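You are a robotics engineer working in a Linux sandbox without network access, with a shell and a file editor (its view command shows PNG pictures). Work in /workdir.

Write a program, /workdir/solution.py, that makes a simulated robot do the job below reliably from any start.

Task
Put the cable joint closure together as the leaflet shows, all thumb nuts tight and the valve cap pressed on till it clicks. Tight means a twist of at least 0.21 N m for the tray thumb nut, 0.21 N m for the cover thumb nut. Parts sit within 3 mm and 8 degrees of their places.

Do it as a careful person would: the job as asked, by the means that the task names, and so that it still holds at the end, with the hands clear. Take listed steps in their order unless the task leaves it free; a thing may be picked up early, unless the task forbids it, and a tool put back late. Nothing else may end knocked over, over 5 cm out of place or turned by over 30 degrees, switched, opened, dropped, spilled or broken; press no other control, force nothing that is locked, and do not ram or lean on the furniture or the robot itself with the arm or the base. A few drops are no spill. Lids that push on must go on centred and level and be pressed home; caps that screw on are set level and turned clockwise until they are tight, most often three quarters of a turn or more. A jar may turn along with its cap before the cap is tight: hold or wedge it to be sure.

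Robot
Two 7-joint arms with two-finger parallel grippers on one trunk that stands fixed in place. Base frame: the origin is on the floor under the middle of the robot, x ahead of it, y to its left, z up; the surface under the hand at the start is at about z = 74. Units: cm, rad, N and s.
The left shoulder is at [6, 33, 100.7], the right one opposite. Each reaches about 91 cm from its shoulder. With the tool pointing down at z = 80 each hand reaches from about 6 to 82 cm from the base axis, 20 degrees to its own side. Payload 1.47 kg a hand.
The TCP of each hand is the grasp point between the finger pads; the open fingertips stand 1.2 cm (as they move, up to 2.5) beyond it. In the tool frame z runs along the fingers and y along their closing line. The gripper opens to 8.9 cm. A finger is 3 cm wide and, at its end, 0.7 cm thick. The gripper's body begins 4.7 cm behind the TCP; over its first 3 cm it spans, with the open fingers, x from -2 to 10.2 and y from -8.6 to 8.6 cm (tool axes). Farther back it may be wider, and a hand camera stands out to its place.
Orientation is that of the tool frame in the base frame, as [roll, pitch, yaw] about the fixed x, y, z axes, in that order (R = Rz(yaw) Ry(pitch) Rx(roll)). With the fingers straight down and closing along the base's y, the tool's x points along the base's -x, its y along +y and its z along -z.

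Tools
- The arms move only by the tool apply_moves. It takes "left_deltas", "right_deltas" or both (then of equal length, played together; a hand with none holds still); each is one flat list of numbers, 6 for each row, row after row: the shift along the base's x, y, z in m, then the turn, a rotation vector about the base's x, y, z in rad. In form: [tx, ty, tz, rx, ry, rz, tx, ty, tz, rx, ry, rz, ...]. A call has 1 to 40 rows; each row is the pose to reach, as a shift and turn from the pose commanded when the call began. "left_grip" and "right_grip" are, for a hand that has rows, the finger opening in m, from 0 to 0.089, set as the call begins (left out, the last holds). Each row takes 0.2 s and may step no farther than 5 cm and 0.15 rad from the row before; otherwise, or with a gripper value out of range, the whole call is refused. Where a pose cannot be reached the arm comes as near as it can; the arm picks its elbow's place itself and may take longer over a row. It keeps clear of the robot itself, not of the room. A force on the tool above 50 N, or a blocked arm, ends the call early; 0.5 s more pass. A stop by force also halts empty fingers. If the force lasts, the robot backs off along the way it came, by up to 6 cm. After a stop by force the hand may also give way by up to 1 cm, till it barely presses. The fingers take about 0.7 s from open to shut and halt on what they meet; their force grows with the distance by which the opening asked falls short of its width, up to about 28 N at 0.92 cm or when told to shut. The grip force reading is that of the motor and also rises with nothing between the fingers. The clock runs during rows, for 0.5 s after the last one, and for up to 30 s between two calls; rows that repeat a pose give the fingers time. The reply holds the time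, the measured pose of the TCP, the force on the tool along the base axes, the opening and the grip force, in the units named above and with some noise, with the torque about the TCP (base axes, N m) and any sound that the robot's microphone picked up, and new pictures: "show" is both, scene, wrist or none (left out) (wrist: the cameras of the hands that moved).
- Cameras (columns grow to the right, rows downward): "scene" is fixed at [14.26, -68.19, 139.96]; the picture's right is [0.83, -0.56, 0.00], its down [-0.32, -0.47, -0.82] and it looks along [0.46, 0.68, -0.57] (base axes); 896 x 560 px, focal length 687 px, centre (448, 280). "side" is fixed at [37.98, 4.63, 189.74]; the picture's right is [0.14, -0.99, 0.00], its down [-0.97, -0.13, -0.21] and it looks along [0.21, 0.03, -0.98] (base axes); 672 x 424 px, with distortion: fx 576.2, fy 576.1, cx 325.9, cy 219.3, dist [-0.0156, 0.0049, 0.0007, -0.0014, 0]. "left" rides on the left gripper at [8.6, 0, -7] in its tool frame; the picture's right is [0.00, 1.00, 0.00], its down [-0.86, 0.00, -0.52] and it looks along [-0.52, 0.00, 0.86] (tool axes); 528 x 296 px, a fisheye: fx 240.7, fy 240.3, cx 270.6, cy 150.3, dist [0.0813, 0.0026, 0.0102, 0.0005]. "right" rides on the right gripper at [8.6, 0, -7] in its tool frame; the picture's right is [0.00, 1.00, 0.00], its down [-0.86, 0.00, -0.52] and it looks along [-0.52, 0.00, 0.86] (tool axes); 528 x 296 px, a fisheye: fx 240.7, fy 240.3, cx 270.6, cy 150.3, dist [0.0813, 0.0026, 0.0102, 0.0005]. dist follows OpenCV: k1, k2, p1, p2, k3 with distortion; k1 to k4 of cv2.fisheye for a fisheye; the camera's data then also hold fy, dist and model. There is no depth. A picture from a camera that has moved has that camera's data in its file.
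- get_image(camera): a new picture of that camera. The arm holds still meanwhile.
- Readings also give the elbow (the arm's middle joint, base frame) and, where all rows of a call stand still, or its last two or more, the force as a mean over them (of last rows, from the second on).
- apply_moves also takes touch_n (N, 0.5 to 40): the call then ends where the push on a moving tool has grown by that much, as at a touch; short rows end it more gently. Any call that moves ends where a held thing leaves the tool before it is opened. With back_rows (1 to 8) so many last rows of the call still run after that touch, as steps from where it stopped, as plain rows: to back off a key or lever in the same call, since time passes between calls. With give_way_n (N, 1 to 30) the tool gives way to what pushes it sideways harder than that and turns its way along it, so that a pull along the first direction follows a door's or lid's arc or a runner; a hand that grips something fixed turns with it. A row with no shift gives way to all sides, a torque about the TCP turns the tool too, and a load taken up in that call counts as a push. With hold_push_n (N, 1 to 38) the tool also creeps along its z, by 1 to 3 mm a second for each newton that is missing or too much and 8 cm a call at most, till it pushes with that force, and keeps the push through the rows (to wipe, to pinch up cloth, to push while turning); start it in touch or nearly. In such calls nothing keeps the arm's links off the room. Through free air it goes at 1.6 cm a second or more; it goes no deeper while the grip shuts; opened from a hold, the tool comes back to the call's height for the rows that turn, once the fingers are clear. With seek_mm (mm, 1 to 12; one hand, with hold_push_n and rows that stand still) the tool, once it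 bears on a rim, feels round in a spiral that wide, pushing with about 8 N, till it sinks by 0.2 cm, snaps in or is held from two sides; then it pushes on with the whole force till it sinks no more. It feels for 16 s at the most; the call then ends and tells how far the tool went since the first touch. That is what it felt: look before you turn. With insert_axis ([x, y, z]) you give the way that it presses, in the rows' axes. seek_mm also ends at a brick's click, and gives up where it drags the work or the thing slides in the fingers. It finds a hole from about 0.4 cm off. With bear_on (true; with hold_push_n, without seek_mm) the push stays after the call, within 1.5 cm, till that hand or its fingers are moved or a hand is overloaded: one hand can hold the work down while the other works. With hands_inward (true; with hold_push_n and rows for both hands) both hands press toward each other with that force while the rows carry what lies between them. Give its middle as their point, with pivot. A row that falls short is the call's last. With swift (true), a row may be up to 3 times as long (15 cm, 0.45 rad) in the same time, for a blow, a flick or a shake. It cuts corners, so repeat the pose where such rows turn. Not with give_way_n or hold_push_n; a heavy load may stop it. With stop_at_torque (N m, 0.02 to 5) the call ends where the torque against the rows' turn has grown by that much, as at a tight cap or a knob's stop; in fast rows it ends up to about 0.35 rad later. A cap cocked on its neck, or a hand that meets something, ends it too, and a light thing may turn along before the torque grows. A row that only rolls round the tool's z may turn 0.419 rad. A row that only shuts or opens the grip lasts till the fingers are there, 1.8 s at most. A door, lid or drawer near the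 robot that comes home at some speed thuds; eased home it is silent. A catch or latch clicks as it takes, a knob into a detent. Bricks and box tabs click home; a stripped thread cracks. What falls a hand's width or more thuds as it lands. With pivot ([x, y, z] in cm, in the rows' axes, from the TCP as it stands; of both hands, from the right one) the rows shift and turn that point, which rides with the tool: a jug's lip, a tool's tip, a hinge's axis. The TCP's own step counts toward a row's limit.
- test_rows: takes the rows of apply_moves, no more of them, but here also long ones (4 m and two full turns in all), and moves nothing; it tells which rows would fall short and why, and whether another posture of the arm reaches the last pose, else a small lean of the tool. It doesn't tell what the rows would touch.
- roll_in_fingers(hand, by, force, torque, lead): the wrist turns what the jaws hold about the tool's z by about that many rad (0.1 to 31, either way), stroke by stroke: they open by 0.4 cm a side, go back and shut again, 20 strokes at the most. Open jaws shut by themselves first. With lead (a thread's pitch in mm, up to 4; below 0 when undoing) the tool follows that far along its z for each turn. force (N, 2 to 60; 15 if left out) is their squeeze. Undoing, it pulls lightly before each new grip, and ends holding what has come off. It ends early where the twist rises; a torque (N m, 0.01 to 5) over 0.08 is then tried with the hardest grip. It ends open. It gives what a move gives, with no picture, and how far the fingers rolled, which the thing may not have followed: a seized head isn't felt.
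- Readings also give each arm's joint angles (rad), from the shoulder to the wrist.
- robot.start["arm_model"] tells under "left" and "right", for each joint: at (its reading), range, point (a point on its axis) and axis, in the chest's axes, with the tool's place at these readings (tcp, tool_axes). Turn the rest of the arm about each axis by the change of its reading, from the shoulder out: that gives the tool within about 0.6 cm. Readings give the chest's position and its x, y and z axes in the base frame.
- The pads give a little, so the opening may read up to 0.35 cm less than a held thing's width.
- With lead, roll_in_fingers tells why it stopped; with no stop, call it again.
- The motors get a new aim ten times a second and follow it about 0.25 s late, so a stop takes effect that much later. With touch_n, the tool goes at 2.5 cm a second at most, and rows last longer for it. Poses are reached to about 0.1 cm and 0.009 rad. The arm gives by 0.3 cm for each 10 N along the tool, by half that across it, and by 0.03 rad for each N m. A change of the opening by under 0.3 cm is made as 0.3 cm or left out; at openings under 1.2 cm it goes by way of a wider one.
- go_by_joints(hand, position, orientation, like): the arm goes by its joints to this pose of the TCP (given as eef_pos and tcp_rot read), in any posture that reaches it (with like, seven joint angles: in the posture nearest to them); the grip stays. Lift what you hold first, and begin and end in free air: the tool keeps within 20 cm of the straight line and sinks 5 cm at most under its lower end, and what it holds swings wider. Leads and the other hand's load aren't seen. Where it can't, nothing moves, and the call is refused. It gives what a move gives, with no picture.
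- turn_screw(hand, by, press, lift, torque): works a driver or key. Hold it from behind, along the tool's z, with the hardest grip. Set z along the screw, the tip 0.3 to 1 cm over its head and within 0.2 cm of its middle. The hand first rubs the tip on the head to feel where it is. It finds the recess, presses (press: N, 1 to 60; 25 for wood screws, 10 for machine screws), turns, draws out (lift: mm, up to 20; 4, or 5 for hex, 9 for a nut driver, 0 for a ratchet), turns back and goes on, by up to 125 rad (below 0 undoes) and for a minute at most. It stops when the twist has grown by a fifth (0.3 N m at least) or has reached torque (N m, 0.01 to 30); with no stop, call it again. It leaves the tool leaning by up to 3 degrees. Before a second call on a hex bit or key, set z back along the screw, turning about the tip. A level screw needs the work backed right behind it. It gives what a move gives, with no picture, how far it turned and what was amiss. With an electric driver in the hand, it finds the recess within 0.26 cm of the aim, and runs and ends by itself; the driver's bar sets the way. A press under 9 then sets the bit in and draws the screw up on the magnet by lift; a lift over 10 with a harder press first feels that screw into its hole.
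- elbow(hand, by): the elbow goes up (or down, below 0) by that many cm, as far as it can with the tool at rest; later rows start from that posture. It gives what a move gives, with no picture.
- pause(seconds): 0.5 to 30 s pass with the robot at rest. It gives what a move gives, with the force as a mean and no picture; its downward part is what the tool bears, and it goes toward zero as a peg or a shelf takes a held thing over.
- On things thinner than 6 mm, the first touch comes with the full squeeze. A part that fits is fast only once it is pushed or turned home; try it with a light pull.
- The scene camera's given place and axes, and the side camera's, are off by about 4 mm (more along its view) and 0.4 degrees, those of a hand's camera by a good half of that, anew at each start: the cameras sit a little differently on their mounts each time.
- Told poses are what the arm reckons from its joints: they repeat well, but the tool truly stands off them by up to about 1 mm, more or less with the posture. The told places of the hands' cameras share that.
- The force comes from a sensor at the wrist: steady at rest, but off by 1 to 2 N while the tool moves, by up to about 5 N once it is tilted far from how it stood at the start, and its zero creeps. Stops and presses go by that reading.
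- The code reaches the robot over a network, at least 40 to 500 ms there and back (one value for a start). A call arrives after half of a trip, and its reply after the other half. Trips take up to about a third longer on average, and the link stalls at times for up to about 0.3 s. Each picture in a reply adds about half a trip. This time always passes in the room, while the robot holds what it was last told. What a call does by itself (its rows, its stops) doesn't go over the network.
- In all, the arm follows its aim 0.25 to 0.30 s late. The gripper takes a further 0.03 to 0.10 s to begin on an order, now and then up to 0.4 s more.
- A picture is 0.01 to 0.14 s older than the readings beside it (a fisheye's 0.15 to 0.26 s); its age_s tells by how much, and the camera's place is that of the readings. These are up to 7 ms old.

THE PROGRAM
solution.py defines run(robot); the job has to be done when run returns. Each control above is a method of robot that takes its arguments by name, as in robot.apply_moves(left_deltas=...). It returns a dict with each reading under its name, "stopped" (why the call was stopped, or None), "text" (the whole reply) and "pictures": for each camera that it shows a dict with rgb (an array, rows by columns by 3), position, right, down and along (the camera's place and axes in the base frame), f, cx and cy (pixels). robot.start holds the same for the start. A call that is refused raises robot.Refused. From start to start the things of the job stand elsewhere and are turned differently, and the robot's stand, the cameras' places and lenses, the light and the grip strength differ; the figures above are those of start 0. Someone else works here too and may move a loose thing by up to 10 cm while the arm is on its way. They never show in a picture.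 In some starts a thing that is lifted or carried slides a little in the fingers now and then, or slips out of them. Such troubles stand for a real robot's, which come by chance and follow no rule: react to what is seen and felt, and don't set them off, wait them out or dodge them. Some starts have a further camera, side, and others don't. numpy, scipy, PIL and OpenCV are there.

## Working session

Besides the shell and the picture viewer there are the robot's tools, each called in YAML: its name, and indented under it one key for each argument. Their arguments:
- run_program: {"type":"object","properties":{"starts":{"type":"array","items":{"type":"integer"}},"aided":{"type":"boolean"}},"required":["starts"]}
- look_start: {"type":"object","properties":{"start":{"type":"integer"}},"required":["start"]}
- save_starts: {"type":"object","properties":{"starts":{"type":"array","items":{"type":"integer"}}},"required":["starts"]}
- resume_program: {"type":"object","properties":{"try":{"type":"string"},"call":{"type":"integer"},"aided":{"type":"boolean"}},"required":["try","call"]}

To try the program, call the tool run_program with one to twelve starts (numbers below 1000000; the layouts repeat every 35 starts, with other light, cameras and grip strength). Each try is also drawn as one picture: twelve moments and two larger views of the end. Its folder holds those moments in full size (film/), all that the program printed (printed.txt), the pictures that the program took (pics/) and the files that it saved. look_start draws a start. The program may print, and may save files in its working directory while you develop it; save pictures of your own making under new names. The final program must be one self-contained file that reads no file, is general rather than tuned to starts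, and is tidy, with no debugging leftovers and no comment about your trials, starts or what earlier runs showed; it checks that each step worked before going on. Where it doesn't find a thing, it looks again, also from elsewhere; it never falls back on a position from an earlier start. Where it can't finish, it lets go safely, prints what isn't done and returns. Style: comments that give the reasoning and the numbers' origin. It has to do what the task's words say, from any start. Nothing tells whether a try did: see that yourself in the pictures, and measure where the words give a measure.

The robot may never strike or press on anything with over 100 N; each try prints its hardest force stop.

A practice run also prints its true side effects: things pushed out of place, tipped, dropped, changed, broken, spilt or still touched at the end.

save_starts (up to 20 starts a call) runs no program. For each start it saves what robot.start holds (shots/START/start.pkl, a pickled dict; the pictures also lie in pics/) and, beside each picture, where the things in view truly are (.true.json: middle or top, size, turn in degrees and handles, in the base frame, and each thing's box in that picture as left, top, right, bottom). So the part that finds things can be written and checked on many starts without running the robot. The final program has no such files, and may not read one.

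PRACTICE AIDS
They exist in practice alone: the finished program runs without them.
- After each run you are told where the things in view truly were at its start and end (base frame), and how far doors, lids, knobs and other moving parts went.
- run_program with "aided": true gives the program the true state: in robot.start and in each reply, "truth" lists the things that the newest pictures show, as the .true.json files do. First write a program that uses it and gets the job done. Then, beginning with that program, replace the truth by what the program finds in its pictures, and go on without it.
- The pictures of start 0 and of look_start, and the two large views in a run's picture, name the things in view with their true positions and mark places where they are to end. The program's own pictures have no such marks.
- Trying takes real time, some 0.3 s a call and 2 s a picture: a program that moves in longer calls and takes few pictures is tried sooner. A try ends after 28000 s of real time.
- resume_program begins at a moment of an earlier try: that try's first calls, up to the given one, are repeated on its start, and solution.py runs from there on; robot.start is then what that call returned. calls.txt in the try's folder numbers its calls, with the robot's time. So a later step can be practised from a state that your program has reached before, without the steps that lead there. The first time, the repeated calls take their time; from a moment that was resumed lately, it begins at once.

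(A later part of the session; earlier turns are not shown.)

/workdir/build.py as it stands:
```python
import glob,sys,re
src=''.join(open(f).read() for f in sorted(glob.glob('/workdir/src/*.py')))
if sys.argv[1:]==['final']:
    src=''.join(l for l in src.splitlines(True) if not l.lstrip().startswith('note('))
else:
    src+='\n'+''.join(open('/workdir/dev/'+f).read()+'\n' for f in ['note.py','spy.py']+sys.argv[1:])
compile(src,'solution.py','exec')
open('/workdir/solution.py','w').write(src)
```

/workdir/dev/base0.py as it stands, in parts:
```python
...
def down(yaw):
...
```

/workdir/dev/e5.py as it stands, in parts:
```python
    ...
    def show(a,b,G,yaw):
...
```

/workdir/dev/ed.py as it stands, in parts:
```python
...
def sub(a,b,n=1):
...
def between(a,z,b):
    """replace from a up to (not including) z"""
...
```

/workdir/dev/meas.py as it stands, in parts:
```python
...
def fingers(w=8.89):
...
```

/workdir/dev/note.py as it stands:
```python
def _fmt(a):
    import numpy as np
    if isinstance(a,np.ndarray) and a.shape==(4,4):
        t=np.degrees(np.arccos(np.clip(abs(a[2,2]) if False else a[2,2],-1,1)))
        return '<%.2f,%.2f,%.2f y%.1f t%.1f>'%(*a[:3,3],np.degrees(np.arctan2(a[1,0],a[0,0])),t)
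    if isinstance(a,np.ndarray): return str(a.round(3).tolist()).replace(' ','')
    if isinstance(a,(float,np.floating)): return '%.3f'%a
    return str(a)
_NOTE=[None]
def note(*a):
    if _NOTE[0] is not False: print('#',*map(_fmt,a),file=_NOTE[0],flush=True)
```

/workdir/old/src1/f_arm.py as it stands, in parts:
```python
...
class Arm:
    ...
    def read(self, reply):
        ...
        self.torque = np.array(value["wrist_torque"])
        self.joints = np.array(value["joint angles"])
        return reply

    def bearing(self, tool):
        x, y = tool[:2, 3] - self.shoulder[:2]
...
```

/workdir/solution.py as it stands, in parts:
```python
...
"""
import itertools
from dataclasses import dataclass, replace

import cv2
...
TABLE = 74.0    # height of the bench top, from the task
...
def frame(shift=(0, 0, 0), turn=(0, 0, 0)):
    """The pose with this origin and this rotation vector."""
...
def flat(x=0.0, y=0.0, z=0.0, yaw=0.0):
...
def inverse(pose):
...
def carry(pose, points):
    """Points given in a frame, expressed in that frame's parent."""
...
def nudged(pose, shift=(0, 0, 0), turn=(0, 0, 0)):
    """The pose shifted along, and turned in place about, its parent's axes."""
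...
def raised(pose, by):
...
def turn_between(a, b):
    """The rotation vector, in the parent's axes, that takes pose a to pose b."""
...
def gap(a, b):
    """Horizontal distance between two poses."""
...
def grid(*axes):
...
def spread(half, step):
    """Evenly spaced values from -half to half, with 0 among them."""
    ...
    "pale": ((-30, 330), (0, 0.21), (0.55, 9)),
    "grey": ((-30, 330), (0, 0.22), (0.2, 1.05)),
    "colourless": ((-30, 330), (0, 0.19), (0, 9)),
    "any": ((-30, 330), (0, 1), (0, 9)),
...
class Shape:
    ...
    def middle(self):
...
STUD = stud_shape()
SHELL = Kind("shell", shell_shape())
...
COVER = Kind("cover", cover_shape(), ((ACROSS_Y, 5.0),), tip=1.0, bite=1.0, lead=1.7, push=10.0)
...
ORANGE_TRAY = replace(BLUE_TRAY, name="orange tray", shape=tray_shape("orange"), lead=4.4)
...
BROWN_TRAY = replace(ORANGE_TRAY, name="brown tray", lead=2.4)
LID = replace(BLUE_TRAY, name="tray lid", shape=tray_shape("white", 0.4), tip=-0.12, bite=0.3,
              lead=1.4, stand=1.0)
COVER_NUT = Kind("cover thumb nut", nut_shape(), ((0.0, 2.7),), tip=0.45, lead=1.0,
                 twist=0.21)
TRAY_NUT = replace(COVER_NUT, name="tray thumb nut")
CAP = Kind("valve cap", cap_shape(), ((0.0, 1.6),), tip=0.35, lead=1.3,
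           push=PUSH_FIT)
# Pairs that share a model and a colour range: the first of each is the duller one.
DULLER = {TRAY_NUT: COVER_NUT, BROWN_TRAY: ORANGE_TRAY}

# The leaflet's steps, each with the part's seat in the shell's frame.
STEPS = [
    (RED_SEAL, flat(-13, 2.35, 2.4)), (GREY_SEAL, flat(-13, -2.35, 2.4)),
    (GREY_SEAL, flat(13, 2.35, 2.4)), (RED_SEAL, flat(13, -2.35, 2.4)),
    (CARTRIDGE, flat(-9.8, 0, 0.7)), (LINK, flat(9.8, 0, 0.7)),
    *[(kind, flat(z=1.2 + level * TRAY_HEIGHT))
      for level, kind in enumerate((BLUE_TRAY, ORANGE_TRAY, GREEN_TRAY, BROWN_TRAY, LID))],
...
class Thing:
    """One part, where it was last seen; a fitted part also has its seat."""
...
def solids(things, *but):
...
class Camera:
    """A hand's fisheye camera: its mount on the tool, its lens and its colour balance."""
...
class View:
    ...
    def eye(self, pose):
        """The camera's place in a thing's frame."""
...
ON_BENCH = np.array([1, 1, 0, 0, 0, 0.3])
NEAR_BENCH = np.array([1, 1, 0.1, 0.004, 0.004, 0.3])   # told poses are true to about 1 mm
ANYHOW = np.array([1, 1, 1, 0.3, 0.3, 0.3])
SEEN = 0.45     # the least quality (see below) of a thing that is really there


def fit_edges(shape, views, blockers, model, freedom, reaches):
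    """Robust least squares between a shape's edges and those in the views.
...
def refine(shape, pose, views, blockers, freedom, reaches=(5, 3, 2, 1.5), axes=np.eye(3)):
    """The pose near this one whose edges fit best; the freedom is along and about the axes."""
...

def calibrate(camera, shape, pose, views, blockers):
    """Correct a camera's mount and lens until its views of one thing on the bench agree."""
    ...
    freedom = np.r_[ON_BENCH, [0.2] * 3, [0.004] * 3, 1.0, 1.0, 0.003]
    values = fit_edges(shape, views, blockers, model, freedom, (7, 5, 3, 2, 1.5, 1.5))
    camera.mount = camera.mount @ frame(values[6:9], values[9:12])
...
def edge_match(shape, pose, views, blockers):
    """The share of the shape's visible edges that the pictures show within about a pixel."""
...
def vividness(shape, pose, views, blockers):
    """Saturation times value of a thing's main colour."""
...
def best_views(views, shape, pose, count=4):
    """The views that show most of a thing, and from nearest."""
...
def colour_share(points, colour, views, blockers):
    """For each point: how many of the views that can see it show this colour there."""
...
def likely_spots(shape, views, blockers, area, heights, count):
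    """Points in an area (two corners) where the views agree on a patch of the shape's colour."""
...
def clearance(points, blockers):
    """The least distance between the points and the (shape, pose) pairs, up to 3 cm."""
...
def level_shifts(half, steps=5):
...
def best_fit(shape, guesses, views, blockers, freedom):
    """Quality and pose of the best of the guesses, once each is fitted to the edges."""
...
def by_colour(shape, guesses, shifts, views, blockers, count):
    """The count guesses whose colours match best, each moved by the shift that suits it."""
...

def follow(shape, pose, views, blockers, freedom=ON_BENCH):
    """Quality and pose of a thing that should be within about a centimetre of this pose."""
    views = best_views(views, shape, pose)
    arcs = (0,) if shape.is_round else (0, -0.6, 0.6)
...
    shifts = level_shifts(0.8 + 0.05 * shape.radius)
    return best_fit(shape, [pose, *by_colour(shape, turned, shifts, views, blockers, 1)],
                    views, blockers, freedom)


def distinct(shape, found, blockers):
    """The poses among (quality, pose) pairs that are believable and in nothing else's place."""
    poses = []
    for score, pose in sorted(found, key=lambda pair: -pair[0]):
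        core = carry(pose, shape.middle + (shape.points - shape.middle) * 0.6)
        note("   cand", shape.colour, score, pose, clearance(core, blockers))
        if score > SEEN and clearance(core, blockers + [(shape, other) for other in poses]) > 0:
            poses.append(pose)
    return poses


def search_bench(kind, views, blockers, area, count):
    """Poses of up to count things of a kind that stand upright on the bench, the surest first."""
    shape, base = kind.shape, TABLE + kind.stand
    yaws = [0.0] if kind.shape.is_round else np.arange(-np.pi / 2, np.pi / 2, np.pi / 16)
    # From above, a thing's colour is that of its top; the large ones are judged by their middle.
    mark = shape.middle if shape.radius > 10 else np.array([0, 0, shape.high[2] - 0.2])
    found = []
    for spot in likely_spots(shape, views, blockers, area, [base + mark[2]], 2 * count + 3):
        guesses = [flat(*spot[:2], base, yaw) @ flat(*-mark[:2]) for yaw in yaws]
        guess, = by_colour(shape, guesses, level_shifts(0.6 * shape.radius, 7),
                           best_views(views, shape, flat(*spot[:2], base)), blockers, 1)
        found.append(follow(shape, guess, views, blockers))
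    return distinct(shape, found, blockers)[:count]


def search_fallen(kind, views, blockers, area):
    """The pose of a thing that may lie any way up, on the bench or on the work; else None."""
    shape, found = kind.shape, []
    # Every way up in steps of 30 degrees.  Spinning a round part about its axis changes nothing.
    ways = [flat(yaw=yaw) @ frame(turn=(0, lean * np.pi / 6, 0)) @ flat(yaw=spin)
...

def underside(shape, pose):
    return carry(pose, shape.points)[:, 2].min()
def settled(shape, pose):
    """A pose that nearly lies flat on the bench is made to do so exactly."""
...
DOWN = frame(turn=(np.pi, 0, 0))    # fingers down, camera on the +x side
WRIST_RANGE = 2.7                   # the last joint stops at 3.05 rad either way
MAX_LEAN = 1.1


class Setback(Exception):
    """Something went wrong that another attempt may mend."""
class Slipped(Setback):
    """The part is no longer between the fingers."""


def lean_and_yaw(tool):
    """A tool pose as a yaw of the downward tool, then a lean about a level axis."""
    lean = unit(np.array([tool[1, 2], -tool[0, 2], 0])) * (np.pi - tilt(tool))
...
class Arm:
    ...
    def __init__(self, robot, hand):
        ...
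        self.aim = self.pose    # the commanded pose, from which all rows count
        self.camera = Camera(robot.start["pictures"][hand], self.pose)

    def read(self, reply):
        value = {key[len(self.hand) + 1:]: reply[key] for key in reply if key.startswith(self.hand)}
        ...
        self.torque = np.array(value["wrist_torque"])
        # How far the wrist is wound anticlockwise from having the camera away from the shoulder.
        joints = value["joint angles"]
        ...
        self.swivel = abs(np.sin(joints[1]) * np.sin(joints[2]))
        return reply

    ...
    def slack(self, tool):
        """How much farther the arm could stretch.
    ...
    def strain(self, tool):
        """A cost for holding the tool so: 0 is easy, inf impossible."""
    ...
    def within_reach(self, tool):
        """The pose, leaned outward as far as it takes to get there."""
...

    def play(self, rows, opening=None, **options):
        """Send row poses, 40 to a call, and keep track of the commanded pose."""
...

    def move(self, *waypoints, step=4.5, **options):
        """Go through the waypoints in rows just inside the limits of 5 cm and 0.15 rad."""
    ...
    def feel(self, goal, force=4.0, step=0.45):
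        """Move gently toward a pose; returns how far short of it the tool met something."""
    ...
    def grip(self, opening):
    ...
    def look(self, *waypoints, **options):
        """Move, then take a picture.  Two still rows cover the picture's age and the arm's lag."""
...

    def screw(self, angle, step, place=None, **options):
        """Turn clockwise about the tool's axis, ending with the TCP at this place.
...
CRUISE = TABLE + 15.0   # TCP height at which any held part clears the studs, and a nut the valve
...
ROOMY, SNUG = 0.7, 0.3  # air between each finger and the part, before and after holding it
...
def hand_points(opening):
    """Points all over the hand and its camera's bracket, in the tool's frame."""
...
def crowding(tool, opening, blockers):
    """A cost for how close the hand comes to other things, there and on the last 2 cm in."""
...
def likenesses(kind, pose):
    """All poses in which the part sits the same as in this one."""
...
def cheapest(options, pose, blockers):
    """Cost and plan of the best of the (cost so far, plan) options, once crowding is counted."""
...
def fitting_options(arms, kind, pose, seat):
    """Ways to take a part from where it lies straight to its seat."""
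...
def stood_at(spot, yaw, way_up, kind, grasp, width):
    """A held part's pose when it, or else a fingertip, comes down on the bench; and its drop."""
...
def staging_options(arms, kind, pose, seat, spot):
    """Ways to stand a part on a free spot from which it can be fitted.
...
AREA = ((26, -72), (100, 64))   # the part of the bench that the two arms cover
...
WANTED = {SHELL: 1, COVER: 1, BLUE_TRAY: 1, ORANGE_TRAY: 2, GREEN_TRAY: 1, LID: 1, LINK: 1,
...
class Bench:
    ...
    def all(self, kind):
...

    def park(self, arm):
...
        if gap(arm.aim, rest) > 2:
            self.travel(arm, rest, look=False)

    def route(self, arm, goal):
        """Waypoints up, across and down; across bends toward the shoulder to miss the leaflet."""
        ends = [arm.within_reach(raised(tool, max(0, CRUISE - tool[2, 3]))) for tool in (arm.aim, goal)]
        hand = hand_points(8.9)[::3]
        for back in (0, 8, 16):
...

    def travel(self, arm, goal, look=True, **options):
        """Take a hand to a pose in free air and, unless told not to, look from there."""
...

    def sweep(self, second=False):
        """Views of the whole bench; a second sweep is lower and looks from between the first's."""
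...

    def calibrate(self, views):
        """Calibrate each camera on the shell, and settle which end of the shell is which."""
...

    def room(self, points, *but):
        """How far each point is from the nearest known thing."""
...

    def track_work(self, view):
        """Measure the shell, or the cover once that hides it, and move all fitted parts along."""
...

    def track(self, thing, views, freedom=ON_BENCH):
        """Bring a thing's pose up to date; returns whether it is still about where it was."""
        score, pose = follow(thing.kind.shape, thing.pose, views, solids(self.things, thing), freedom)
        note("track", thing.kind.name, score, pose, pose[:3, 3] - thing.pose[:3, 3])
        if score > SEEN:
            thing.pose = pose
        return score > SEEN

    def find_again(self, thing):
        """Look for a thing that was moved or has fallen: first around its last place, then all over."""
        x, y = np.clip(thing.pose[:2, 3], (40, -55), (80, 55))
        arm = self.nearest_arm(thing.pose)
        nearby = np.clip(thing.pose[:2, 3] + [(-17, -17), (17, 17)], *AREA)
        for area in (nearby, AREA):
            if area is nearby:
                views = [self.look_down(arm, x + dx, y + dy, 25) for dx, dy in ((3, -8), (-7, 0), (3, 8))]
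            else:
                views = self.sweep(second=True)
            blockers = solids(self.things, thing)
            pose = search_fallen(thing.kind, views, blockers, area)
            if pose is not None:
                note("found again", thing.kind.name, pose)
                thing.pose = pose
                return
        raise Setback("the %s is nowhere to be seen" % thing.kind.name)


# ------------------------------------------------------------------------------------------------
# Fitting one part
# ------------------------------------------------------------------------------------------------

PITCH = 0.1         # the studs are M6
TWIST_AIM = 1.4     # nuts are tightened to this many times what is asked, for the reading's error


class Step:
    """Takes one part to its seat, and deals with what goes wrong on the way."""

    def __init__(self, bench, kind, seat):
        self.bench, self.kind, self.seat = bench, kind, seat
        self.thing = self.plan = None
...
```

View /workdir/v/a.png

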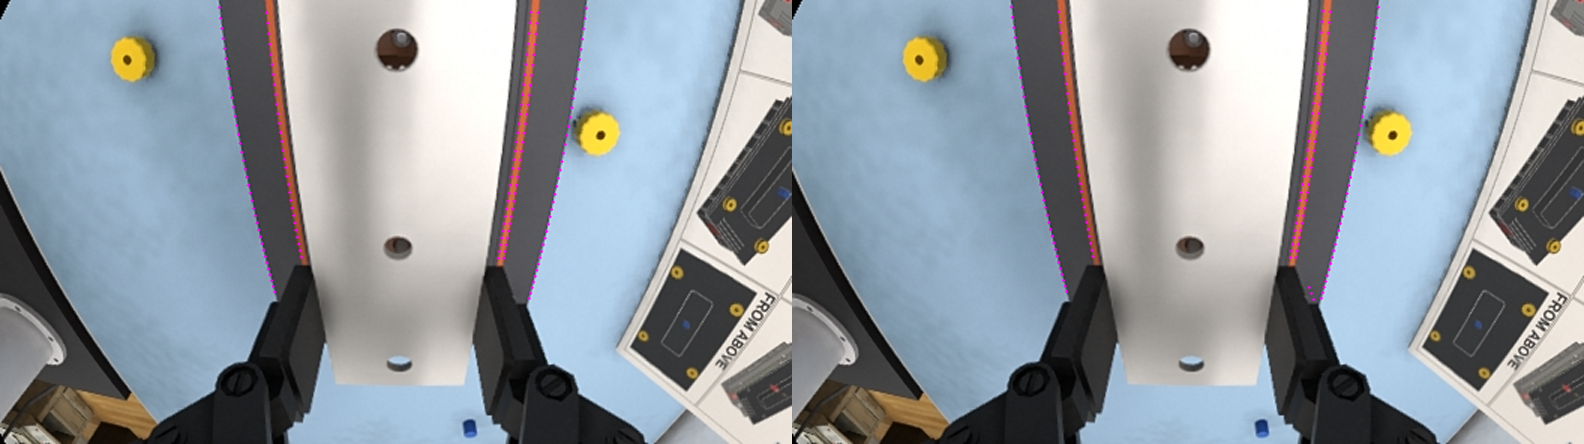

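```bash
cd /workdir && grep -A3 "gripped" runs/009_start111/trace.txt | tail -4 | cut -c1-140; cat > /tmp/e2.py <<'E'
exec(open('/workdir/dev/ed.py').read())
sub('''    "grey": ((-30, 330), (0, 0.22), (0.2, 1.05)),
''','''    "grey": ((-30, 330), (0, 0.22), (0.2, 1.05)),
''')
between("def follow(shape, pose","def underside(",'''def follow(shape, pose, views, blockers, freedom=ON_BENCH):
    """Quality and pose of a thing that should be within about a centimetre of this pose."""
    views = best_views(views, shape, pose)
    arcs = (0,) if shape.is_round else (0, -0.6, 0.6)
    turned = [nudged(pose, turn=(0, 0, arc / shape.radius)) for arc in arcs]
    shifted = by_colour(shape, turned, level_shifts(0.8 + 0.05 * shape.radius), views, blockers, 1)
    stayed, moved = (best_fit(shape, guesses, views, blockers, freedom)
                     for guesses in ([pose], shifted))
    # A long thing whose ends do not show fits about as well anywhere along its length.
    return moved if moved[0] > stayed[0] + 0.003 * shape.radius else stayed


def distinct(shape, found, blockers, least):
    """The poses among (quality, pose) pairs that are good enough and in nothing else's place."""
    poses = []
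    for score, pose in sorted(found, key=lambda pair: -pair[0]):
        core = carry(pose, shape.middle + (shape.points - shape.middle) * 0.6)
        note("   cand", shape.colour, score, pose, clearance(core, blockers))
        if score > least and clearance(core, blockers + [(shape, other) for other in poses]) > 0:
            poses.append(pose)
    return poses


def search_bench(kind, views, blockers, area, count):
    """Qualities and poses of what may be the count things of a kind, upright on the bench."""
    shape, base = kind.shape, TABLE + kind.stand
    yaws = [0.0] if shape.is_round else np.arange(-np.pi / 2, np.pi / 2, np.pi / 16)
    # From above, a thing's colour is that of its top; the large ones are judged by their middle.
    mark = shape.middle if shape.radius > 10 else np.array([0, 0, shape.high[2] - 0.2])
    for spot in likely_spots(shape, views, blockers, area, [base + mark[2]], 2 * count + 3):
        guesses = [flat(*spot[:2], base, yaw) @ flat(*-mark[:2]) for yaw in yaws]
        guess, = by_colour(shape, guesses, level_shifts(0.6 * shape.radius, 7),
                           best_views(views, shape, flat(*spot[:2], base)), blockers, 1)
        yield follow(shape, guess, views, blockers)


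def search_fallen(shape, views, blockers, area):
    """Qualities and poses of what may be a thing that lies any way up, on the bench or the work."""
    # Every way up in steps of 30 degrees.  Spinning a round part about its axis changes nothing.
    ways = [flat(yaw=yaw) @ frame(turn=(0, lean * np.pi / 6, 0)) @ flat(yaw=spin)
            for lean in range(7) for yaw in np.arange(12) * np.pi / (6 if lean % 6 else 12)
            for spin in ([0] if shape.is_round or lean % 6 == 0 else [0, np.pi / 2])]
    shifts = grid(*[spread(0.45 * shape.radius, 0.7)] * 2, (-0.6, 0, 0.6))
    heights = TABLE + np.arange(0.8, 12, 0.8)
    for spot in likely_spots(shape, views, blockers, area, heights, 4):
        guesses = [frame(spot) @ way @ frame(-shape.heart) for way in ways]
        near = best_views(views, shape, guesses[0])
        _, pose = best_fit(shape, by_colour(shape, guesses, shifts, near, blockers, 8),
                           near, blockers, ANYHOW)
        # A seal, nut or cap looks much alike from either end, so try it turned over as well.
        turned = [pose @ frame(shape.middle, (quarters * np.pi / 2, 0, 0)) @ frame(-shape.middle)
                  for quarters in range(4)]
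        score, pose = best_fit(shape, turned, near, blockers, ANYHOW)
        yield score, settled(shape, pose)


''')
between("    def play(self, rows","    def move(self",'''    def play(self, rows, opening=None, anchored=False, **options):
        """Send row poses, 40 to a call, and keep track of the commanded pose.

        No reply tells that pose, so after a stop or a push it is taken from the measured one,
        and put right by later moves unless the hand is then anchored to something fixed.
        """
        if opening is not None:
            options[self.hand + "_grip"] = float(np.clip(opening, 0, WIDE_OPEN)) / 100
        for first in range(0, len(rows), 40):
            some = rows[first:first + 40]
            deltas = [np.r_[(row[:3, 3] - self.aim[:3, 3]) / 100, turn_between(self.aim, row)]
                      for row in some]
            options[self.hand + "_deltas"] = np.concatenate(deltas).tolist()
            reply = self.read(self.robot.apply_moves(**options))
            if reply["stopped"] or "hold_push_n" in options:
                self.aim = self.pose
                if "left the tool" in (reply["stopped"] or ""):
                    raise Slipped
                break
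            miss, twist = self.pose[:3, 3] - some[-1][:3, 3], turn_between(some[-1], self.pose)
            error = max(np.linalg.norm(miss), 10 * np.linalg.norm(twist))
            # A miss of under 1.5 mm is mostly the arm's own play; a larger one is in the count.
            trust = 0 if anchored else 0.3 if error < 0.15 else 1
            self.aim = nudged(some[-1], trust * miss, trust * twist)
            if error > 2.5:     # a hard push leaves up to 1.6 cm in the count
                raise Setback("the %s arm fell short" % self.hand)
        return reply

''')
sub('''    """The part is no longer between the fingers."""
''','''    """The part is no longer between the fingers."""

    def __init__(self):
        super().__init__("it slipped out of the fingers")
''')
sub("MAX_LEAN = 1.1\n","MAX_LEAN = 1.1                      # leaning farther brings the hand's body down on the bench\nWIDE_OPEN = 8.9\n")
sub("hand_points(8.9)","hand_points(WIDE_OPEN)")
between("        # How far the wrist is wound anti","        return reply",'''        self.joints = np.array(value["joint angles"])
        # How far the wrist is wound anticlockwise from having the camera away from the shoulder.
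        self.wound = self.joints[6] * self.side
''')
sub('''        self.camera = Camera(robot.start["pictures"][hand], self.pose)
''','''        self.camera = Camera(robot.start["pictures"][hand], self.pose)
        self.holding = False
''')
between("    def screw(self, angle",None,'''    def screw(self, angle, shift=(0, 0, 0), step=0.41, **options):
        """Turn clockwise about the tool's axis; the first, still row lets the fingers finish."""
        shares = np.linspace(0, 1, int(np.ceil(abs(angle) / step)) + 1)
        rows = [nudged(self.aim @ flat(yaw=t * angle), t * np.array(shift)) for t in shares]
        return self.play(rows, **options)

    def straighten(self):
        """Bring the elbow back up.  Left to itself it drifts aside until a joint meets its stop."""
        if max(abs(self.joints[[2, 4]])) > 1.8:
            self.unfold()
        elif abs(np.sin(self.joints[1]) * np.sin(self.joints[2])) > 0.3:
            self.read(self.robot.elbow(hand=self.hand, by=30))
            self.aim = self.pose

    def unfold(self):
        """Rise well clear of everything, then go by joints to the plain, elbow-up posture."""
        bearing, height = self.bearing(self.pose), TABLE + 26
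        with suppress(Setback):
            self.move(self.within_reach(raised(self.aim, height - self.aim[2, 3])))
        place = self.shoulder[:2] + 48 * np.array([np.cos(bearing), np.sin(bearing)])
        self.read(self.robot.go_by_joints(
            hand=self.hand, position=[*place, height], orientation=[np.pi, 0, bearing],
            like=[-self.side * bearing, 0, 0, 1.6, 0, 1.5, 0]))
        self.aim = self.pose


''')
between("    def park(self, arm):","    def route(self",'''    def park(self, arm):
        rest = flat(44, 50 * arm.side, TABLE + 24) @ DOWN
        if gap(arm.aim, rest) > 2:
            self.travel(arm, rest, arm.move)

''')
between("    def travel(self, arm, goal","    def sweep(self",'''    def travel(self, arm, goal, go, **options):
        """Take a hand to a pose in free air, by the arm's move or look."""
        goal = arm.within_reach(goal)
        if not arm.holding:
            arm.straighten()
        try:
            return go(*self.route(arm, goal), step=6, swift=True, **options)
        except Slipped:
            raise
        except Setback:
            arm.unfold()    # the arm cannot get there from the posture it was in
            return go(*self.route(arm, goal), **options)

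    def look_from(self, arm, tool, **options):
        """A view from this tool pose, once the other arm is out of the way."""
        for other in self.arms:
            if other is not arm:
                self.park(other)
        return self.travel(arm, tool, arm.look, **options)

    def look_down(self, arm, x, y, height):
        """A view from this place; leaning the tool by 0.45 rad points the camera nearly down."""
        tool = DOWN @ frame(turn=(0, 0.45, 0))
        tool[:3, 3] = (x, y, TABLE + height) - carry(tool, arm.camera.mount[:3, 3])
        return self.look_from(arm, tool, opening=None if arm.holding else WIDE_OPEN)

    def look_around(self, pose):
        """Three views of the surroundings of a pose, by a free hand if one is near enough."""
        x, y = np.clip(pose[:2, 3], (42, -55), (80, 55))
        arm = min(self.arms, key=lambda arm: abs(arm.shoulder[1] - y) + 40 * arm.holding)
        height = 32 if arm.holding else 26
        return [self.look_down(arm, x + dx, y + dy, height)
                for dx, dy in ((3, -8), (-7, 0), (3, 8))]

''')
between("    def calibrate(self, views):","    def room(self",'''    def circle_shell(self):
        """Views that differ only by a turn of the wrist: they show where the tool's true axis is."""
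        views = []
        for arm in self.arms[::-1]:
            tool = flat(*self.shell.pose[:2, 3], CRUISE + 3, arm.bearing(self.shell.pose)) @ DOWN
            while arm.slack(tool) < 1:
                tool = tool @ flat(x=-0.5)
            views += [self.look_from(arm, tool @ flat(yaw=yaw)) for yaw in (-2.1, 0, 2.1)]
        return views

    def calibrate(self, views):
        """Find the shell and calibrate both cameras on it; returns the views, or None."""
        self.things = []
        if not self.gather(views, [SHELL]):
            return None
        shell, close = self.shell, self.circle_shell()
        score, pose = follow(SHELL.shape, shell.pose, close[-1:], [])
        note("still", score, pose)
        if score < SEEN:
            return None     # it was moved meanwhile
        for _ in range(2):
            for arm in self.arms:
                own = [view for view in views + close if view.camera is arm.camera]
                shell.pose = calibrate(arm.camera, SHELL.shape, shell.pose,
                                       best_views(own, SHELL.shape, shell.pose, 6))
                note("calib", arm.hand, shell.pose, arm.camera.mount[:3, 3], arm.camera.centre, arm.camera.focal)
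            note("ends", [round(float(edge_match(SHELL.shape, p, close, [])), 3) for p in likenesses(SHELL, shell.pose)])
            # Only the cartridge ring and the earth pins tell its ends apart.
            shell.pose = max(likenesses(SHELL, shell.pose),
                             key=lambda pose: edge_match(SHELL.shape, pose, close, []))
        shell.seat = np.eye(4)
        return views + close

    def gather(self, views, kinds):
        """Add those things of these kinds that are still missing; returns whether all are there."""
        for kind in kinds:
            missing, blockers = WANTED[kind] - len(self.all(kind)), solids(self.things)
            if missing:
                note("search", kind.name)
                found = search_bench(kind, views, blockers, AREA, missing)
                poses = distinct(kind.shape, found, blockers, SEEN)
                self.things += [Thing(kind, pose) for pose in poses[:missing]]
        return all(len(self.all(kind)) == WANTED[kind] for kind in kinds)

    def survey(self):
        """Find every part, looking again from elsewhere if one does not show."""
        views = (self.calibrate([arm.view(self.robot.start) for arm in self.arms] + self.sweep())
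                 or self.calibrate(self.sweep(second=True)) or self.calibrate(self.sweep()))
        if not views:
            raise Setback("the shell is nowhere to be seen")
        if not self.gather(views, WANTED):
            again = self.sweep(second=True)
            self.gather(again, WANTED)
            views += again
        for dull, vivid in DULLER.items():
            tones = {thing: vividness(vivid.shape, thing.pose, views, solids(self.things, thing))
                     for thing in self.all(vivid)}
            note("tones", np.array(list(tones.values()), float))
            if tones and min(tones.values()) < VIVID:
                min(tones, key=tones.get).kind = dull
        # All that is neither mat nor a part is clutter, and so is the rack under the lid.
        points = grid(*(np.arange(low - 4, high, 1.5) for low, high in zip(*AREA)), [TABLE])
        self.clutter = points[(colour_share(points, "mat", views, []) < 0.15)
                              & (self.room(points, *self.all(LID)) > 1.5)]

''')
sub("def calibrate(camera, shape, pose, views, blockers):","def calibrate(camera, shape, pose, views):")
sub("    values = fit_edges(shape, views, blockers, model, freedom, (7,","    values = fit_edges(shape, views, [], model, freedom, (7,")
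sub('''DULLER = {TRAY_NUT: COVER_NUT, BROWN_TRAY: ORANGE_TRAY}
''','''DULLER = {TRAY_NUT: COVER_NUT, BROWN_TRAY: ORANGE_TRAY}
VIVID = 0.58    # saturation times value: brass and brown 0.2 to 0.45, yellow and orange over 0.65
''')
between("    def track_work(self, view):",None,'''    def track(self, thing, views, freedom=ON_BENCH):
        """Bring a thing's pose up to date; returns whether it is still about where it was."""
        blockers = solids(self.things, thing)
        score, pose = follow(thing.kind.shape, thing.pose, views, blockers, freedom)
        note("track", thing.kind.name, score, pose, pose[:3, 3] - thing.pose[:3, 3])
        if score > SEEN:
            thing.pose = pose
        return score > SEEN

    def track_work(self, view):
        """Measure the shell, or the cover once that hides it; returns whether it had stayed put."""
        work = [thing for thing in self.things if thing.seat is not None]
        base = next((thing for thing in work if thing.kind is COVER), self.shell)
        stayed = self.track(base, [view], NEAR_BENCH)
        if not stayed:
            blockers = solids(self.things, *work)
            found = search_bench(base.kind, self.sweep(), blockers, surroundings(base.pose), 1)
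            poses = distinct(base.kind.shape, found, [], SEEN)
            if not poses:
                raise Setback("the shell is nowhere to be seen")
            base.pose = min(likenesses(base.kind, poses[0]),
                            key=lambda pose: np.linalg.norm(turn_between(pose, base.pose)))
        origin = base.pose @ inverse(base.seat)
        for thing in work:
            thing.pose = origin @ thing.seat
        return stayed

    def find_again(self, thing):
        """Look for a thing that was moved or has fallen: around its last place, then all over."""
        if not (self.find_in(thing, self.look_around(thing.pose), surroundings(thing.pose))
                or self.find_in(thing, self.sweep(second=True), AREA)):
            raise Setback("it is nowhere to be seen")

    def find_in(self, thing, views, area):
        """Search an area for a thing; returns whether it was found."""
        kind, shape, blockers = thing.kind, thing.kind.shape, solids(self.things, thing)
        found = [follow(shape, thing.pose, views, blockers, ANYHOW),
                 *search_bench(kind, views, blockers, area, 1),
                 *search_fallen(shape, views, blockers, area)]
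        for pose in distinct(shape, found, blockers, SURE):
            dull = vividness(shape, pose, views, blockers) < VIVID
            if kind not in (DULLER.values() if dull else DULLER):
                thing.pose = settled(shape, pose)
                note("found again", kind.name, thing.pose)
                return True
        return False


def surroundings(pose):
    """The area in which a thing ends up that is moved by 10 cm, or falls from the moving hand."""
    return np.clip(pose[:2, 3] + [(-17, -17), (17, 17)], *AREA)


# ------------------------------------------------------------------------------------------------
# Fitting one part
# ------------------------------------------------------------------------------------------------

PITCH = 0.1     # the studs are M6


class Step:
    """Takes one part to its seat, and deals with what goes wrong on the way."""

    def __init__(self, bench, kind, seat):
        self.bench, self.kind, self.seat = bench, kind, seat
        self.thing = self.plan = None
        self.lost = False   # whether the part has to be looked for
        self.failed = []    # tool poses at which taking the part did not work

    @property
    def arm(self):
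        return self.plan.arm

    @property
    def target(self):
        return self.bench.shell.pose @ self.seat

    @property
    def held(self):
        """Where the part is while it is in the fingers."""
        return self.arm.pose @ inverse(self.plan.grasp)

    @property
    def height(self):
        """How far the held part is above its seat."""
        return self.held[2, 3] - self.target[2, 3]

    def run(self):
        loose = [thing for thing in self.bench.all(self.kind) if thing.seat is None]
        if not loose:
            raise Setback("no %s is to be seen" % self.kind.name)
        self.thing = min(loose, key=lambda thing: self.plan_for(thing)[0])
        for count in range(12):
            try:
                if self.plan and self.arm.holding:
                    self.put_aside()
                if count < 10 and self.attempt():
                    self.thing.seat, self.thing.pose = self.seat, self.target
                    return
            except (Setback, self.bench.robot.Refused) as trouble:
                print("%s: %s" % (self.kind.name, trouble))
                note("SETBACK", self.kind.name, trouble)
                if isinstance(trouble, Slipped):
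                    self.arm.holding, self.lost, self.thing.pose = False, True, self.held
        raise Setback("the %s would not go to its place" % self.kind.name)

    def attempt(self):
        """One pick and one place; returns whether the part is now fitted."""
        if self.lost:
            self.bench.find_again(self.thing)
        self.approach()
        self.take()
        if not (self.plan.fits and self.started()):
            self.lift()
            if not self.plan.fits:
                self.put_down()
                return False
            self.insert()
        done = self.tighten() if self.kind.twist else self.press()
        self.lost = not self.looks_seated(self.release())
        if self.lost or not done:
            raise Setback("it is not home yet")
        return True

    def plan_for(self, thing):
        """Cost and plan of the best next move with a thing."""
        bench, kind, pose = self.bench, self.kind, thing.pose

        def tried(tool):
            return sum(gap(tool, other) < 1.5 and np.linalg.norm(turn_between(tool, other)) < 0.4
                       for other in self.failed)

        def best(options):
            options = [(cost + 3 * tried(pose @ plan.grasp), plan) for cost, plan in options]
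            return cheapest(options, pose, solids(bench.things, thing))

        direct = best(fitting_options(bench.arms, kind, pose, self.target))
        if direct[0] < 5:
            return direct
        spot = bench.free_spot(thing, self.target)
        cost, plan = best(staging_options(bench.arms, kind, pose, self.target, spot))
        return min(direct, (cost + 2, plan), key=lambda option: option[0])

    def approach(self):
        """Come up to the part, measuring it from 10 cm and again from just above it."""
        bench, thing = self.bench, self.thing
        self.lost = True
        cost, plan = self.plan_for(thing)
        if plan is None:
            raise Setback("no hand can get at it")
        self.plan = plan
        note("PLAN", self.kind.name, cost, plan.arm.hand, plan.fits, plan.air, thing.pose, thing.pose @ plan.grasp, plan.goal @ plan.grasp)
        if self.kind is COVER and plan.fits:
            self.hover_until_work_seen()    # once it is held, the cover hides the shell
        far = bench.look_from(self.arm, thing.pose @ plan.grasp @ flat(z=-10),
                              opening=plan.width + 2 * plan.air)
        if bench.track(thing, [far]):
            near = self.arm.look(thing.pose @ plan.grasp @ flat(z=-3.2), step=2.5)
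            self.lost = not (bench.track(thing, [near])
                             and bench.track(thing, [far, near], NEAR_BENCH))
        if self.lost:
            raise Setback("it is not where it was")

    def take(self):
        """Bring the fingers round the part and close them."""
        arm, plan, tool = self.arm, self.plan, self.thing.pose @ self.plan.grasp
        arm.move(tool @ flat(z=-2.7), tool, step=0.5, touch_n=4)
        self.unloaded = arm.force[2]
        if np.linalg.norm(arm.pose[:3, 3] - tool[:3, 3]) < 0.25:
            arm.grip(0)
            note("gripped", arm.opening - plan.width, arm.pose[:3, 3] - tool[:3, 3])
            if -0.4 < arm.opening - plan.width < 0.3:   # the pads give by up to 0.35 cm
                # Closing centres the part between the fingers; along the other axes it stays put.
                plan.grasp = plan.grasp @ frame(carry(inverse(tool), arm.pose[:3, 3]) * (1, 0, 1))
                arm.holding = True
                return
            arm.grip(max(plan.width, arm.opening) + 2 * plan.air)
        self.failed.append(tool)
        self.lost = True
        arm.move(arm.within_reach(tool @ flat(z=-8)))
        raise Setback("the fingers did not close on it")

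    def started(self):
        """Whether the held part is in its slot, or on its pins, posts or stud."""
        return gap(self.held, self.target) < 0.4 and self.height < self.kind.lead - 0.2

    def lift(self):
        """Lift the part, unless it brings more along: the cover weighs 4 N, the rest under 1 N."""
        arm, start = self.arm, self.arm.aim
        arm.move(start @ flat(z=-4), step=2)
        note("load", -arm.force[2])
        if -arm.force[2] > (7.5 if self.kind is COVER else 3.5):
            arm.move(start, step=1)
            self.release()
            raise Setback("it is stuck")

    def hover(self):
        """Go to above the part's goal and look."""
        tool = self.plan.goal @ self.plan.grasp
        if self.plan.fits and self.kind.shape.radius > 5:
            # A tray hides the middle of the shell; from 2 cm farther on, two studs show beside it.
            tool[:2, 3] = self.plan.goal[:2, 3] + 2 * tool[:2, 0]
        return self.bench.look_from(self.arm, raised(tool, max(3, CRUISE - tool[2, 3])))

    def follow_work(self, view):
        """Bring the shell's pose and the goal up to date; returns whether the view showed it."""
        relative = inverse(self.bench.shell.pose) @ self.plan.goal
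        stayed = self.bench.track_work(view)
        self.plan.goal = self.bench.shell.pose @ relative
        return stayed

    def hover_until_work_seen(self):
        """Measure the work, and the part if it is held, from above its seat; returns the view."""
        for _ in range(3):
            view = self.hover()
            if self.arm.holding and not self.measure_grasp(view):
                raise Setback("it has slid in the fingers")
            if self.follow_work(view):
                return view
        raise Setback("the shell is not where it was")

    def measure_grasp(self, view):
        """Correct the grasp from a view of the held part; returns whether it has stayed put."""
        arm, shape, held = self.arm, self.kind.shape, self.held
        if arm.opening < self.plan.width - 0.6:
            raise Slipped
        level, free = (refine(shape, held, [view], [], np.array(freedom), (12, 8, 5, 3, 2), arm.pose[:3, :3])
                       for freedom in ([0.2, 0, 0, 0, 0, 0], [0.2, 0.03, 0.2, 0, 0.1, 0]))
        note("inhand", self.kind.name, ((level - held)[:3, 3] @ arm.pose[:3, :3])[0], (free - held)[:3, 3] @ arm.pose[:3, :3], (turn_between(held, free) @ arm.pose[:3, :3])[1], *[edge_match(shape, p, [view], []) for p in (held, level, free)])
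        steady = gap(level, held) < 0.3
        self.thing.pose = nudged(held, 0.6 * (level - held)[:3, 3]) if steady else free
        self.plan.grasp = inverse(self.thing.pose) @ arm.pose
        return steady

    def put_aside(self):
        """Stand the held part on a free spot, to take it afresh."""
        plan, blockers = self.plan, solids(self.bench.things, self.thing)
        spot = self.bench.free_spot(self.thing, self.target, self.arm)
        goals = [stood_at(spot, yaw, plan.goal, self.kind, plan.grasp, plan.width)[0]
                 for yaw in np.arange(12) * np.pi / 6]
        plan.fits = False
        plan.goal = min(goals, key=lambda goal: self.arm.strain(goal @ plan.grasp)
                        + crowding(goal @ plan.grasp, plan.width + 2 * SNUG, blockers))
        self.put_down()

    def put_down(self):
        self.measure_grasp(self.hover())
        goal, tool = self.plan.goal, self.plan.goal @ self.plan.grasp
        if self.arm.feel(raised(tool, -0.5)) > 1.5:
            self.bench.clutter = np.vstack([self.bench.clutter, goal[:3, 3]])
            raise Setback("something lies where it was to be stood")
        self.release()
        self.thing.pose = raised(goal, TABLE - underside(self.kind.shape, goal))

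    def release(self):
        """Open a little, draw the fingers out and look back at the part."""
        arm, self.thing.pose = self.arm, self.held
        arm.grip(self.plan.width + 2 * SNUG)
        arm.holding = False
        return arm.look(arm.within_reach(arm.aim @ flat(z=-7)), step=2.5)

    def insert(self):
        """Lower the part toward its seat, feeling round for the way in if it lands on a rim."""
        arm, kind = self.arm, self.kind
        for _ in range(2):
            view, goal = self.hover_until_work_seen(), self.plan.goal
            if kind is COVER_NUT:
                # The cover has a millimetre of play on the studs, so the stud itself is the mark.
                goal = refine(STUD, goal, [view], solids([self.thing]),
                              np.array([0.1, 0.1, 0, 0, 0, 0]), (3, 2, 1.5))
                note("stud", goal[:3, 3] - self.plan.goal[:3, 3], edge_match(STUD, goal, [view], solids([self.thing])))
            tool = goal @ self.plan.grasp
            arm.move(raised(tool, kind.lead + 1.2), raised(tool, kind.lead + 0.8), step=2.5)
            arm.feel(raised(tool, -0.3))
            note("touch", kind.name, arm.pose[:3, 3] - tool[:3, 3])
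            if not self.started():
                arm.move(arm.aim, hold_push_n=min(kind.push, 10), seek_mm=3, insert_axis=[0, 0, -1])
                note("seek", kind.name, arm.pose[:3, 3] - tool[:3, 3])
            if self.started():
                return
        raise Setback("it did not go in")

    def press(self):
        """Push the part home; returns whether it got there, and the cap with a click."""
        arm, push, replies = self.arm, self.kind.push, ""
        for _ in range(6):
            before = self.height
            replies += arm.play([arm.aim] * 8, hold_push_n=push, insert_axis=[0, 0, -1])["text"]
            note("pressed", self.kind.name, (self.held - self.target)[:3, 3], arm.force)
            if before - self.height < 0.1 or (self.height < 0.2 and arm.force[2] > 0.75 * push):
                break
        if self.kind is CAP:
            return "snap" in replies or "click" in replies
        return self.height < 0.3

    def tighten(self):
        """Run the nut down and twist it tight; returns whether the wrist felt enough twist."""
        arm, width = self.arm, self.plan.width
        arm.screw(arm.wound + WRIST_RANGE, step=0.3, hold_push_n=4)     # a push catches the thread
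        place, lowest = arm.pose[:3, 3].copy(), arm.pose[2, 3] - self.height

        def wind_back(to):
            place[2] = max(place[2], lowest)
            arm.screw(min(arm.wound - to, -0.5), place - arm.aim[:3, 3], opening=width + 1.0)

        # It takes six turns, or seven strokes.  Half the grip is enough, and lets the nut run true.
        for _ in range(12):
            wind_back(WRIST_RANGE)
            stroke = arm.wound + WRIST_RANGE
            place[2] -= PITCH * stroke / (2 * np.pi)
            if arm.screw(stroke, (0, 0, -PITCH * stroke / (2 * np.pi)), opening=width - 0.45,
                         anchored=True, stop_at_torque=0.1)["stopped"]:
                wind_back(1.0)
                if self.twist_tight():
                    return True
            if arm.opening < width - 0.3:
                raise Slipped
        return False

    def twist_tight(self):
        """Turn in small steps with the hardest grip, reading the twist at rest after each.

        It grows by about 0.4 N m a radian and a reading scatters by 0.04 N m, so two readings have
        to be a third above what is asked.  A weak grip slips round the nut before that; then three
        readings that are a tenth above have to do.
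        """
        arm, asked = self.arm, self.kind.twist
        zero, twists = arm.torque[2], [0, 0]
        for _ in range(30):
            arm.screw(0.07, opening=0, anchored=True)
            twists.append(arm.torque[2] - zero)
            if sorted(twists)[-2] > 1.33 * asked:
                break
        note("twist", np.array(twists[2:]))
        twists.sort()
        return twists[-2] > 1.33 * asked or twists[-3] > 1.1 * asked

    def looks_seated(self, view):
        """Whether the picture shows the part within the task's 3 mm and 8 degrees of its seat."""
        if self.kind is not COVER and not self.follow_work(view):
            return False
        goal, blockers = self.plan.goal, solids(self.bench.things, self.thing)
        score, pose = best_fit(self.kind.shape, [goal], [view], blockers,
                               np.array([0.05, 0.05, 0.5, 0.01, 0.01, 0.02]))
        note("seated", self.kind.name, score, carry(inverse(self.bench.shell.pose), pose[:3, 3]) - self.seat[:3, 3], turn_between(goal, pose))
        return (score > SEEN and np.linalg.norm((pose - goal)[:3, 3]) < 0.3
                and np.linalg.norm(turn_between(goal, pose)) < np.radians(8))


def run(robot):
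    bench, todo = Bench(robot), list(STEPS)
    try:
        bench.survey()
        while todo:
            Step(bench, *todo[0]).run()
            todo.pop(0)
    except (Setback, robot.Refused) as trouble:
        print("Stopped: %s." % trouble)
        print("Not fitted: %s." % ", ".join(kind.name for kind, _ in todo))
    for arm in bench.arms:
        with suppress(Setback, robot.Refused):
            bench.park(arm)
''')
sub("        self.unloaded = arm.force[2]\n","")
sub("import itertools\n","import itertools\nfrom contextlib import suppress\n")
sub("SEEN = 0.45     # the least quality (see below) of a thing that is really there\n",
"""# Qualities (see below): a thing in plain view gets 0.65 to 0.9, chance likenesses up to 0.55.
SEEN = 0.45     # enough where the thing is expected
SURE = 0.56     # needed where it may be anywhere and any way up
""")
sub("def search_bench(kind, views, blockers, area, count):","def search_bench(shape, base, views, blockers, area, count=1):")
sub('''    """Qualities and poses of what may be the count things of a kind, upright on the bench."""
    shape, base = kind.shape, TABLE + kind.stand
''','''    """Qualities and poses of what may be count things that stand upright at this height."""
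''')
sub("search_bench(kind, views, blockers, AREA, missing)","search_bench(kind.shape, TABLE + kind.stand, views, blockers, AREA, missing)")
sub("search_bench(base.kind, self.sweep(), blockers, surroundings(base.pose), 1)","search_bench(base.kind.shape, base.pose[2, 3], self.sweep(), blockers,\n                                 surroundings(base.pose))")
sub("search_bench(kind, views, blockers, area, 1)","search_bench(shape, TABLE + kind.stand, views, blockers, area)")
E
python3 /tmp/e2.py
cat > dev/x.py <<'E'
# after the cap: re-measure the first cover nut's twist
_steprun=Step.run
_first=[]
def _sr(self):
    _steprun(self)
    if self.kind is COVER_NUT and not _first: _first.append(self)
    if self.kind is CAP and START%2:
        s=_first[0]; _STEP[0]=s; s.approach(); s.take(); s.arm.grip(3.7); note('recheck',s.twist_tight()); s.release()
Step.run=_sr
E
python3 build.py x.py && python3 -m pyflakes solution.py 2>&1 | head
```

```text
# gripped 0.060 [0.018,0.009,0.026]
201 t=466.0 left=2x[-0.02,-0.01,4.0,-0.0,0.0,-0.0] -> p=[56.1,6.09,86.58] F=[-0.5,0.0,-11.8] Tz=-0.03 w=2.76 g=27.5 q=[0.6,0.4,-0.1,1.8,0.0,
202 t=467.6 swift=True left=5x[0.05,-0.1,2.43,-0.0,0.0,0.0] -> p=[56.13,5.98,89.03] F=[-0.5,-0.2,-11.9] Tz=-0.01 w=2.76 g=27.6 q=[0.6,0.4,-0
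    pic 80 left
python3.13: No module named pyflakes
```

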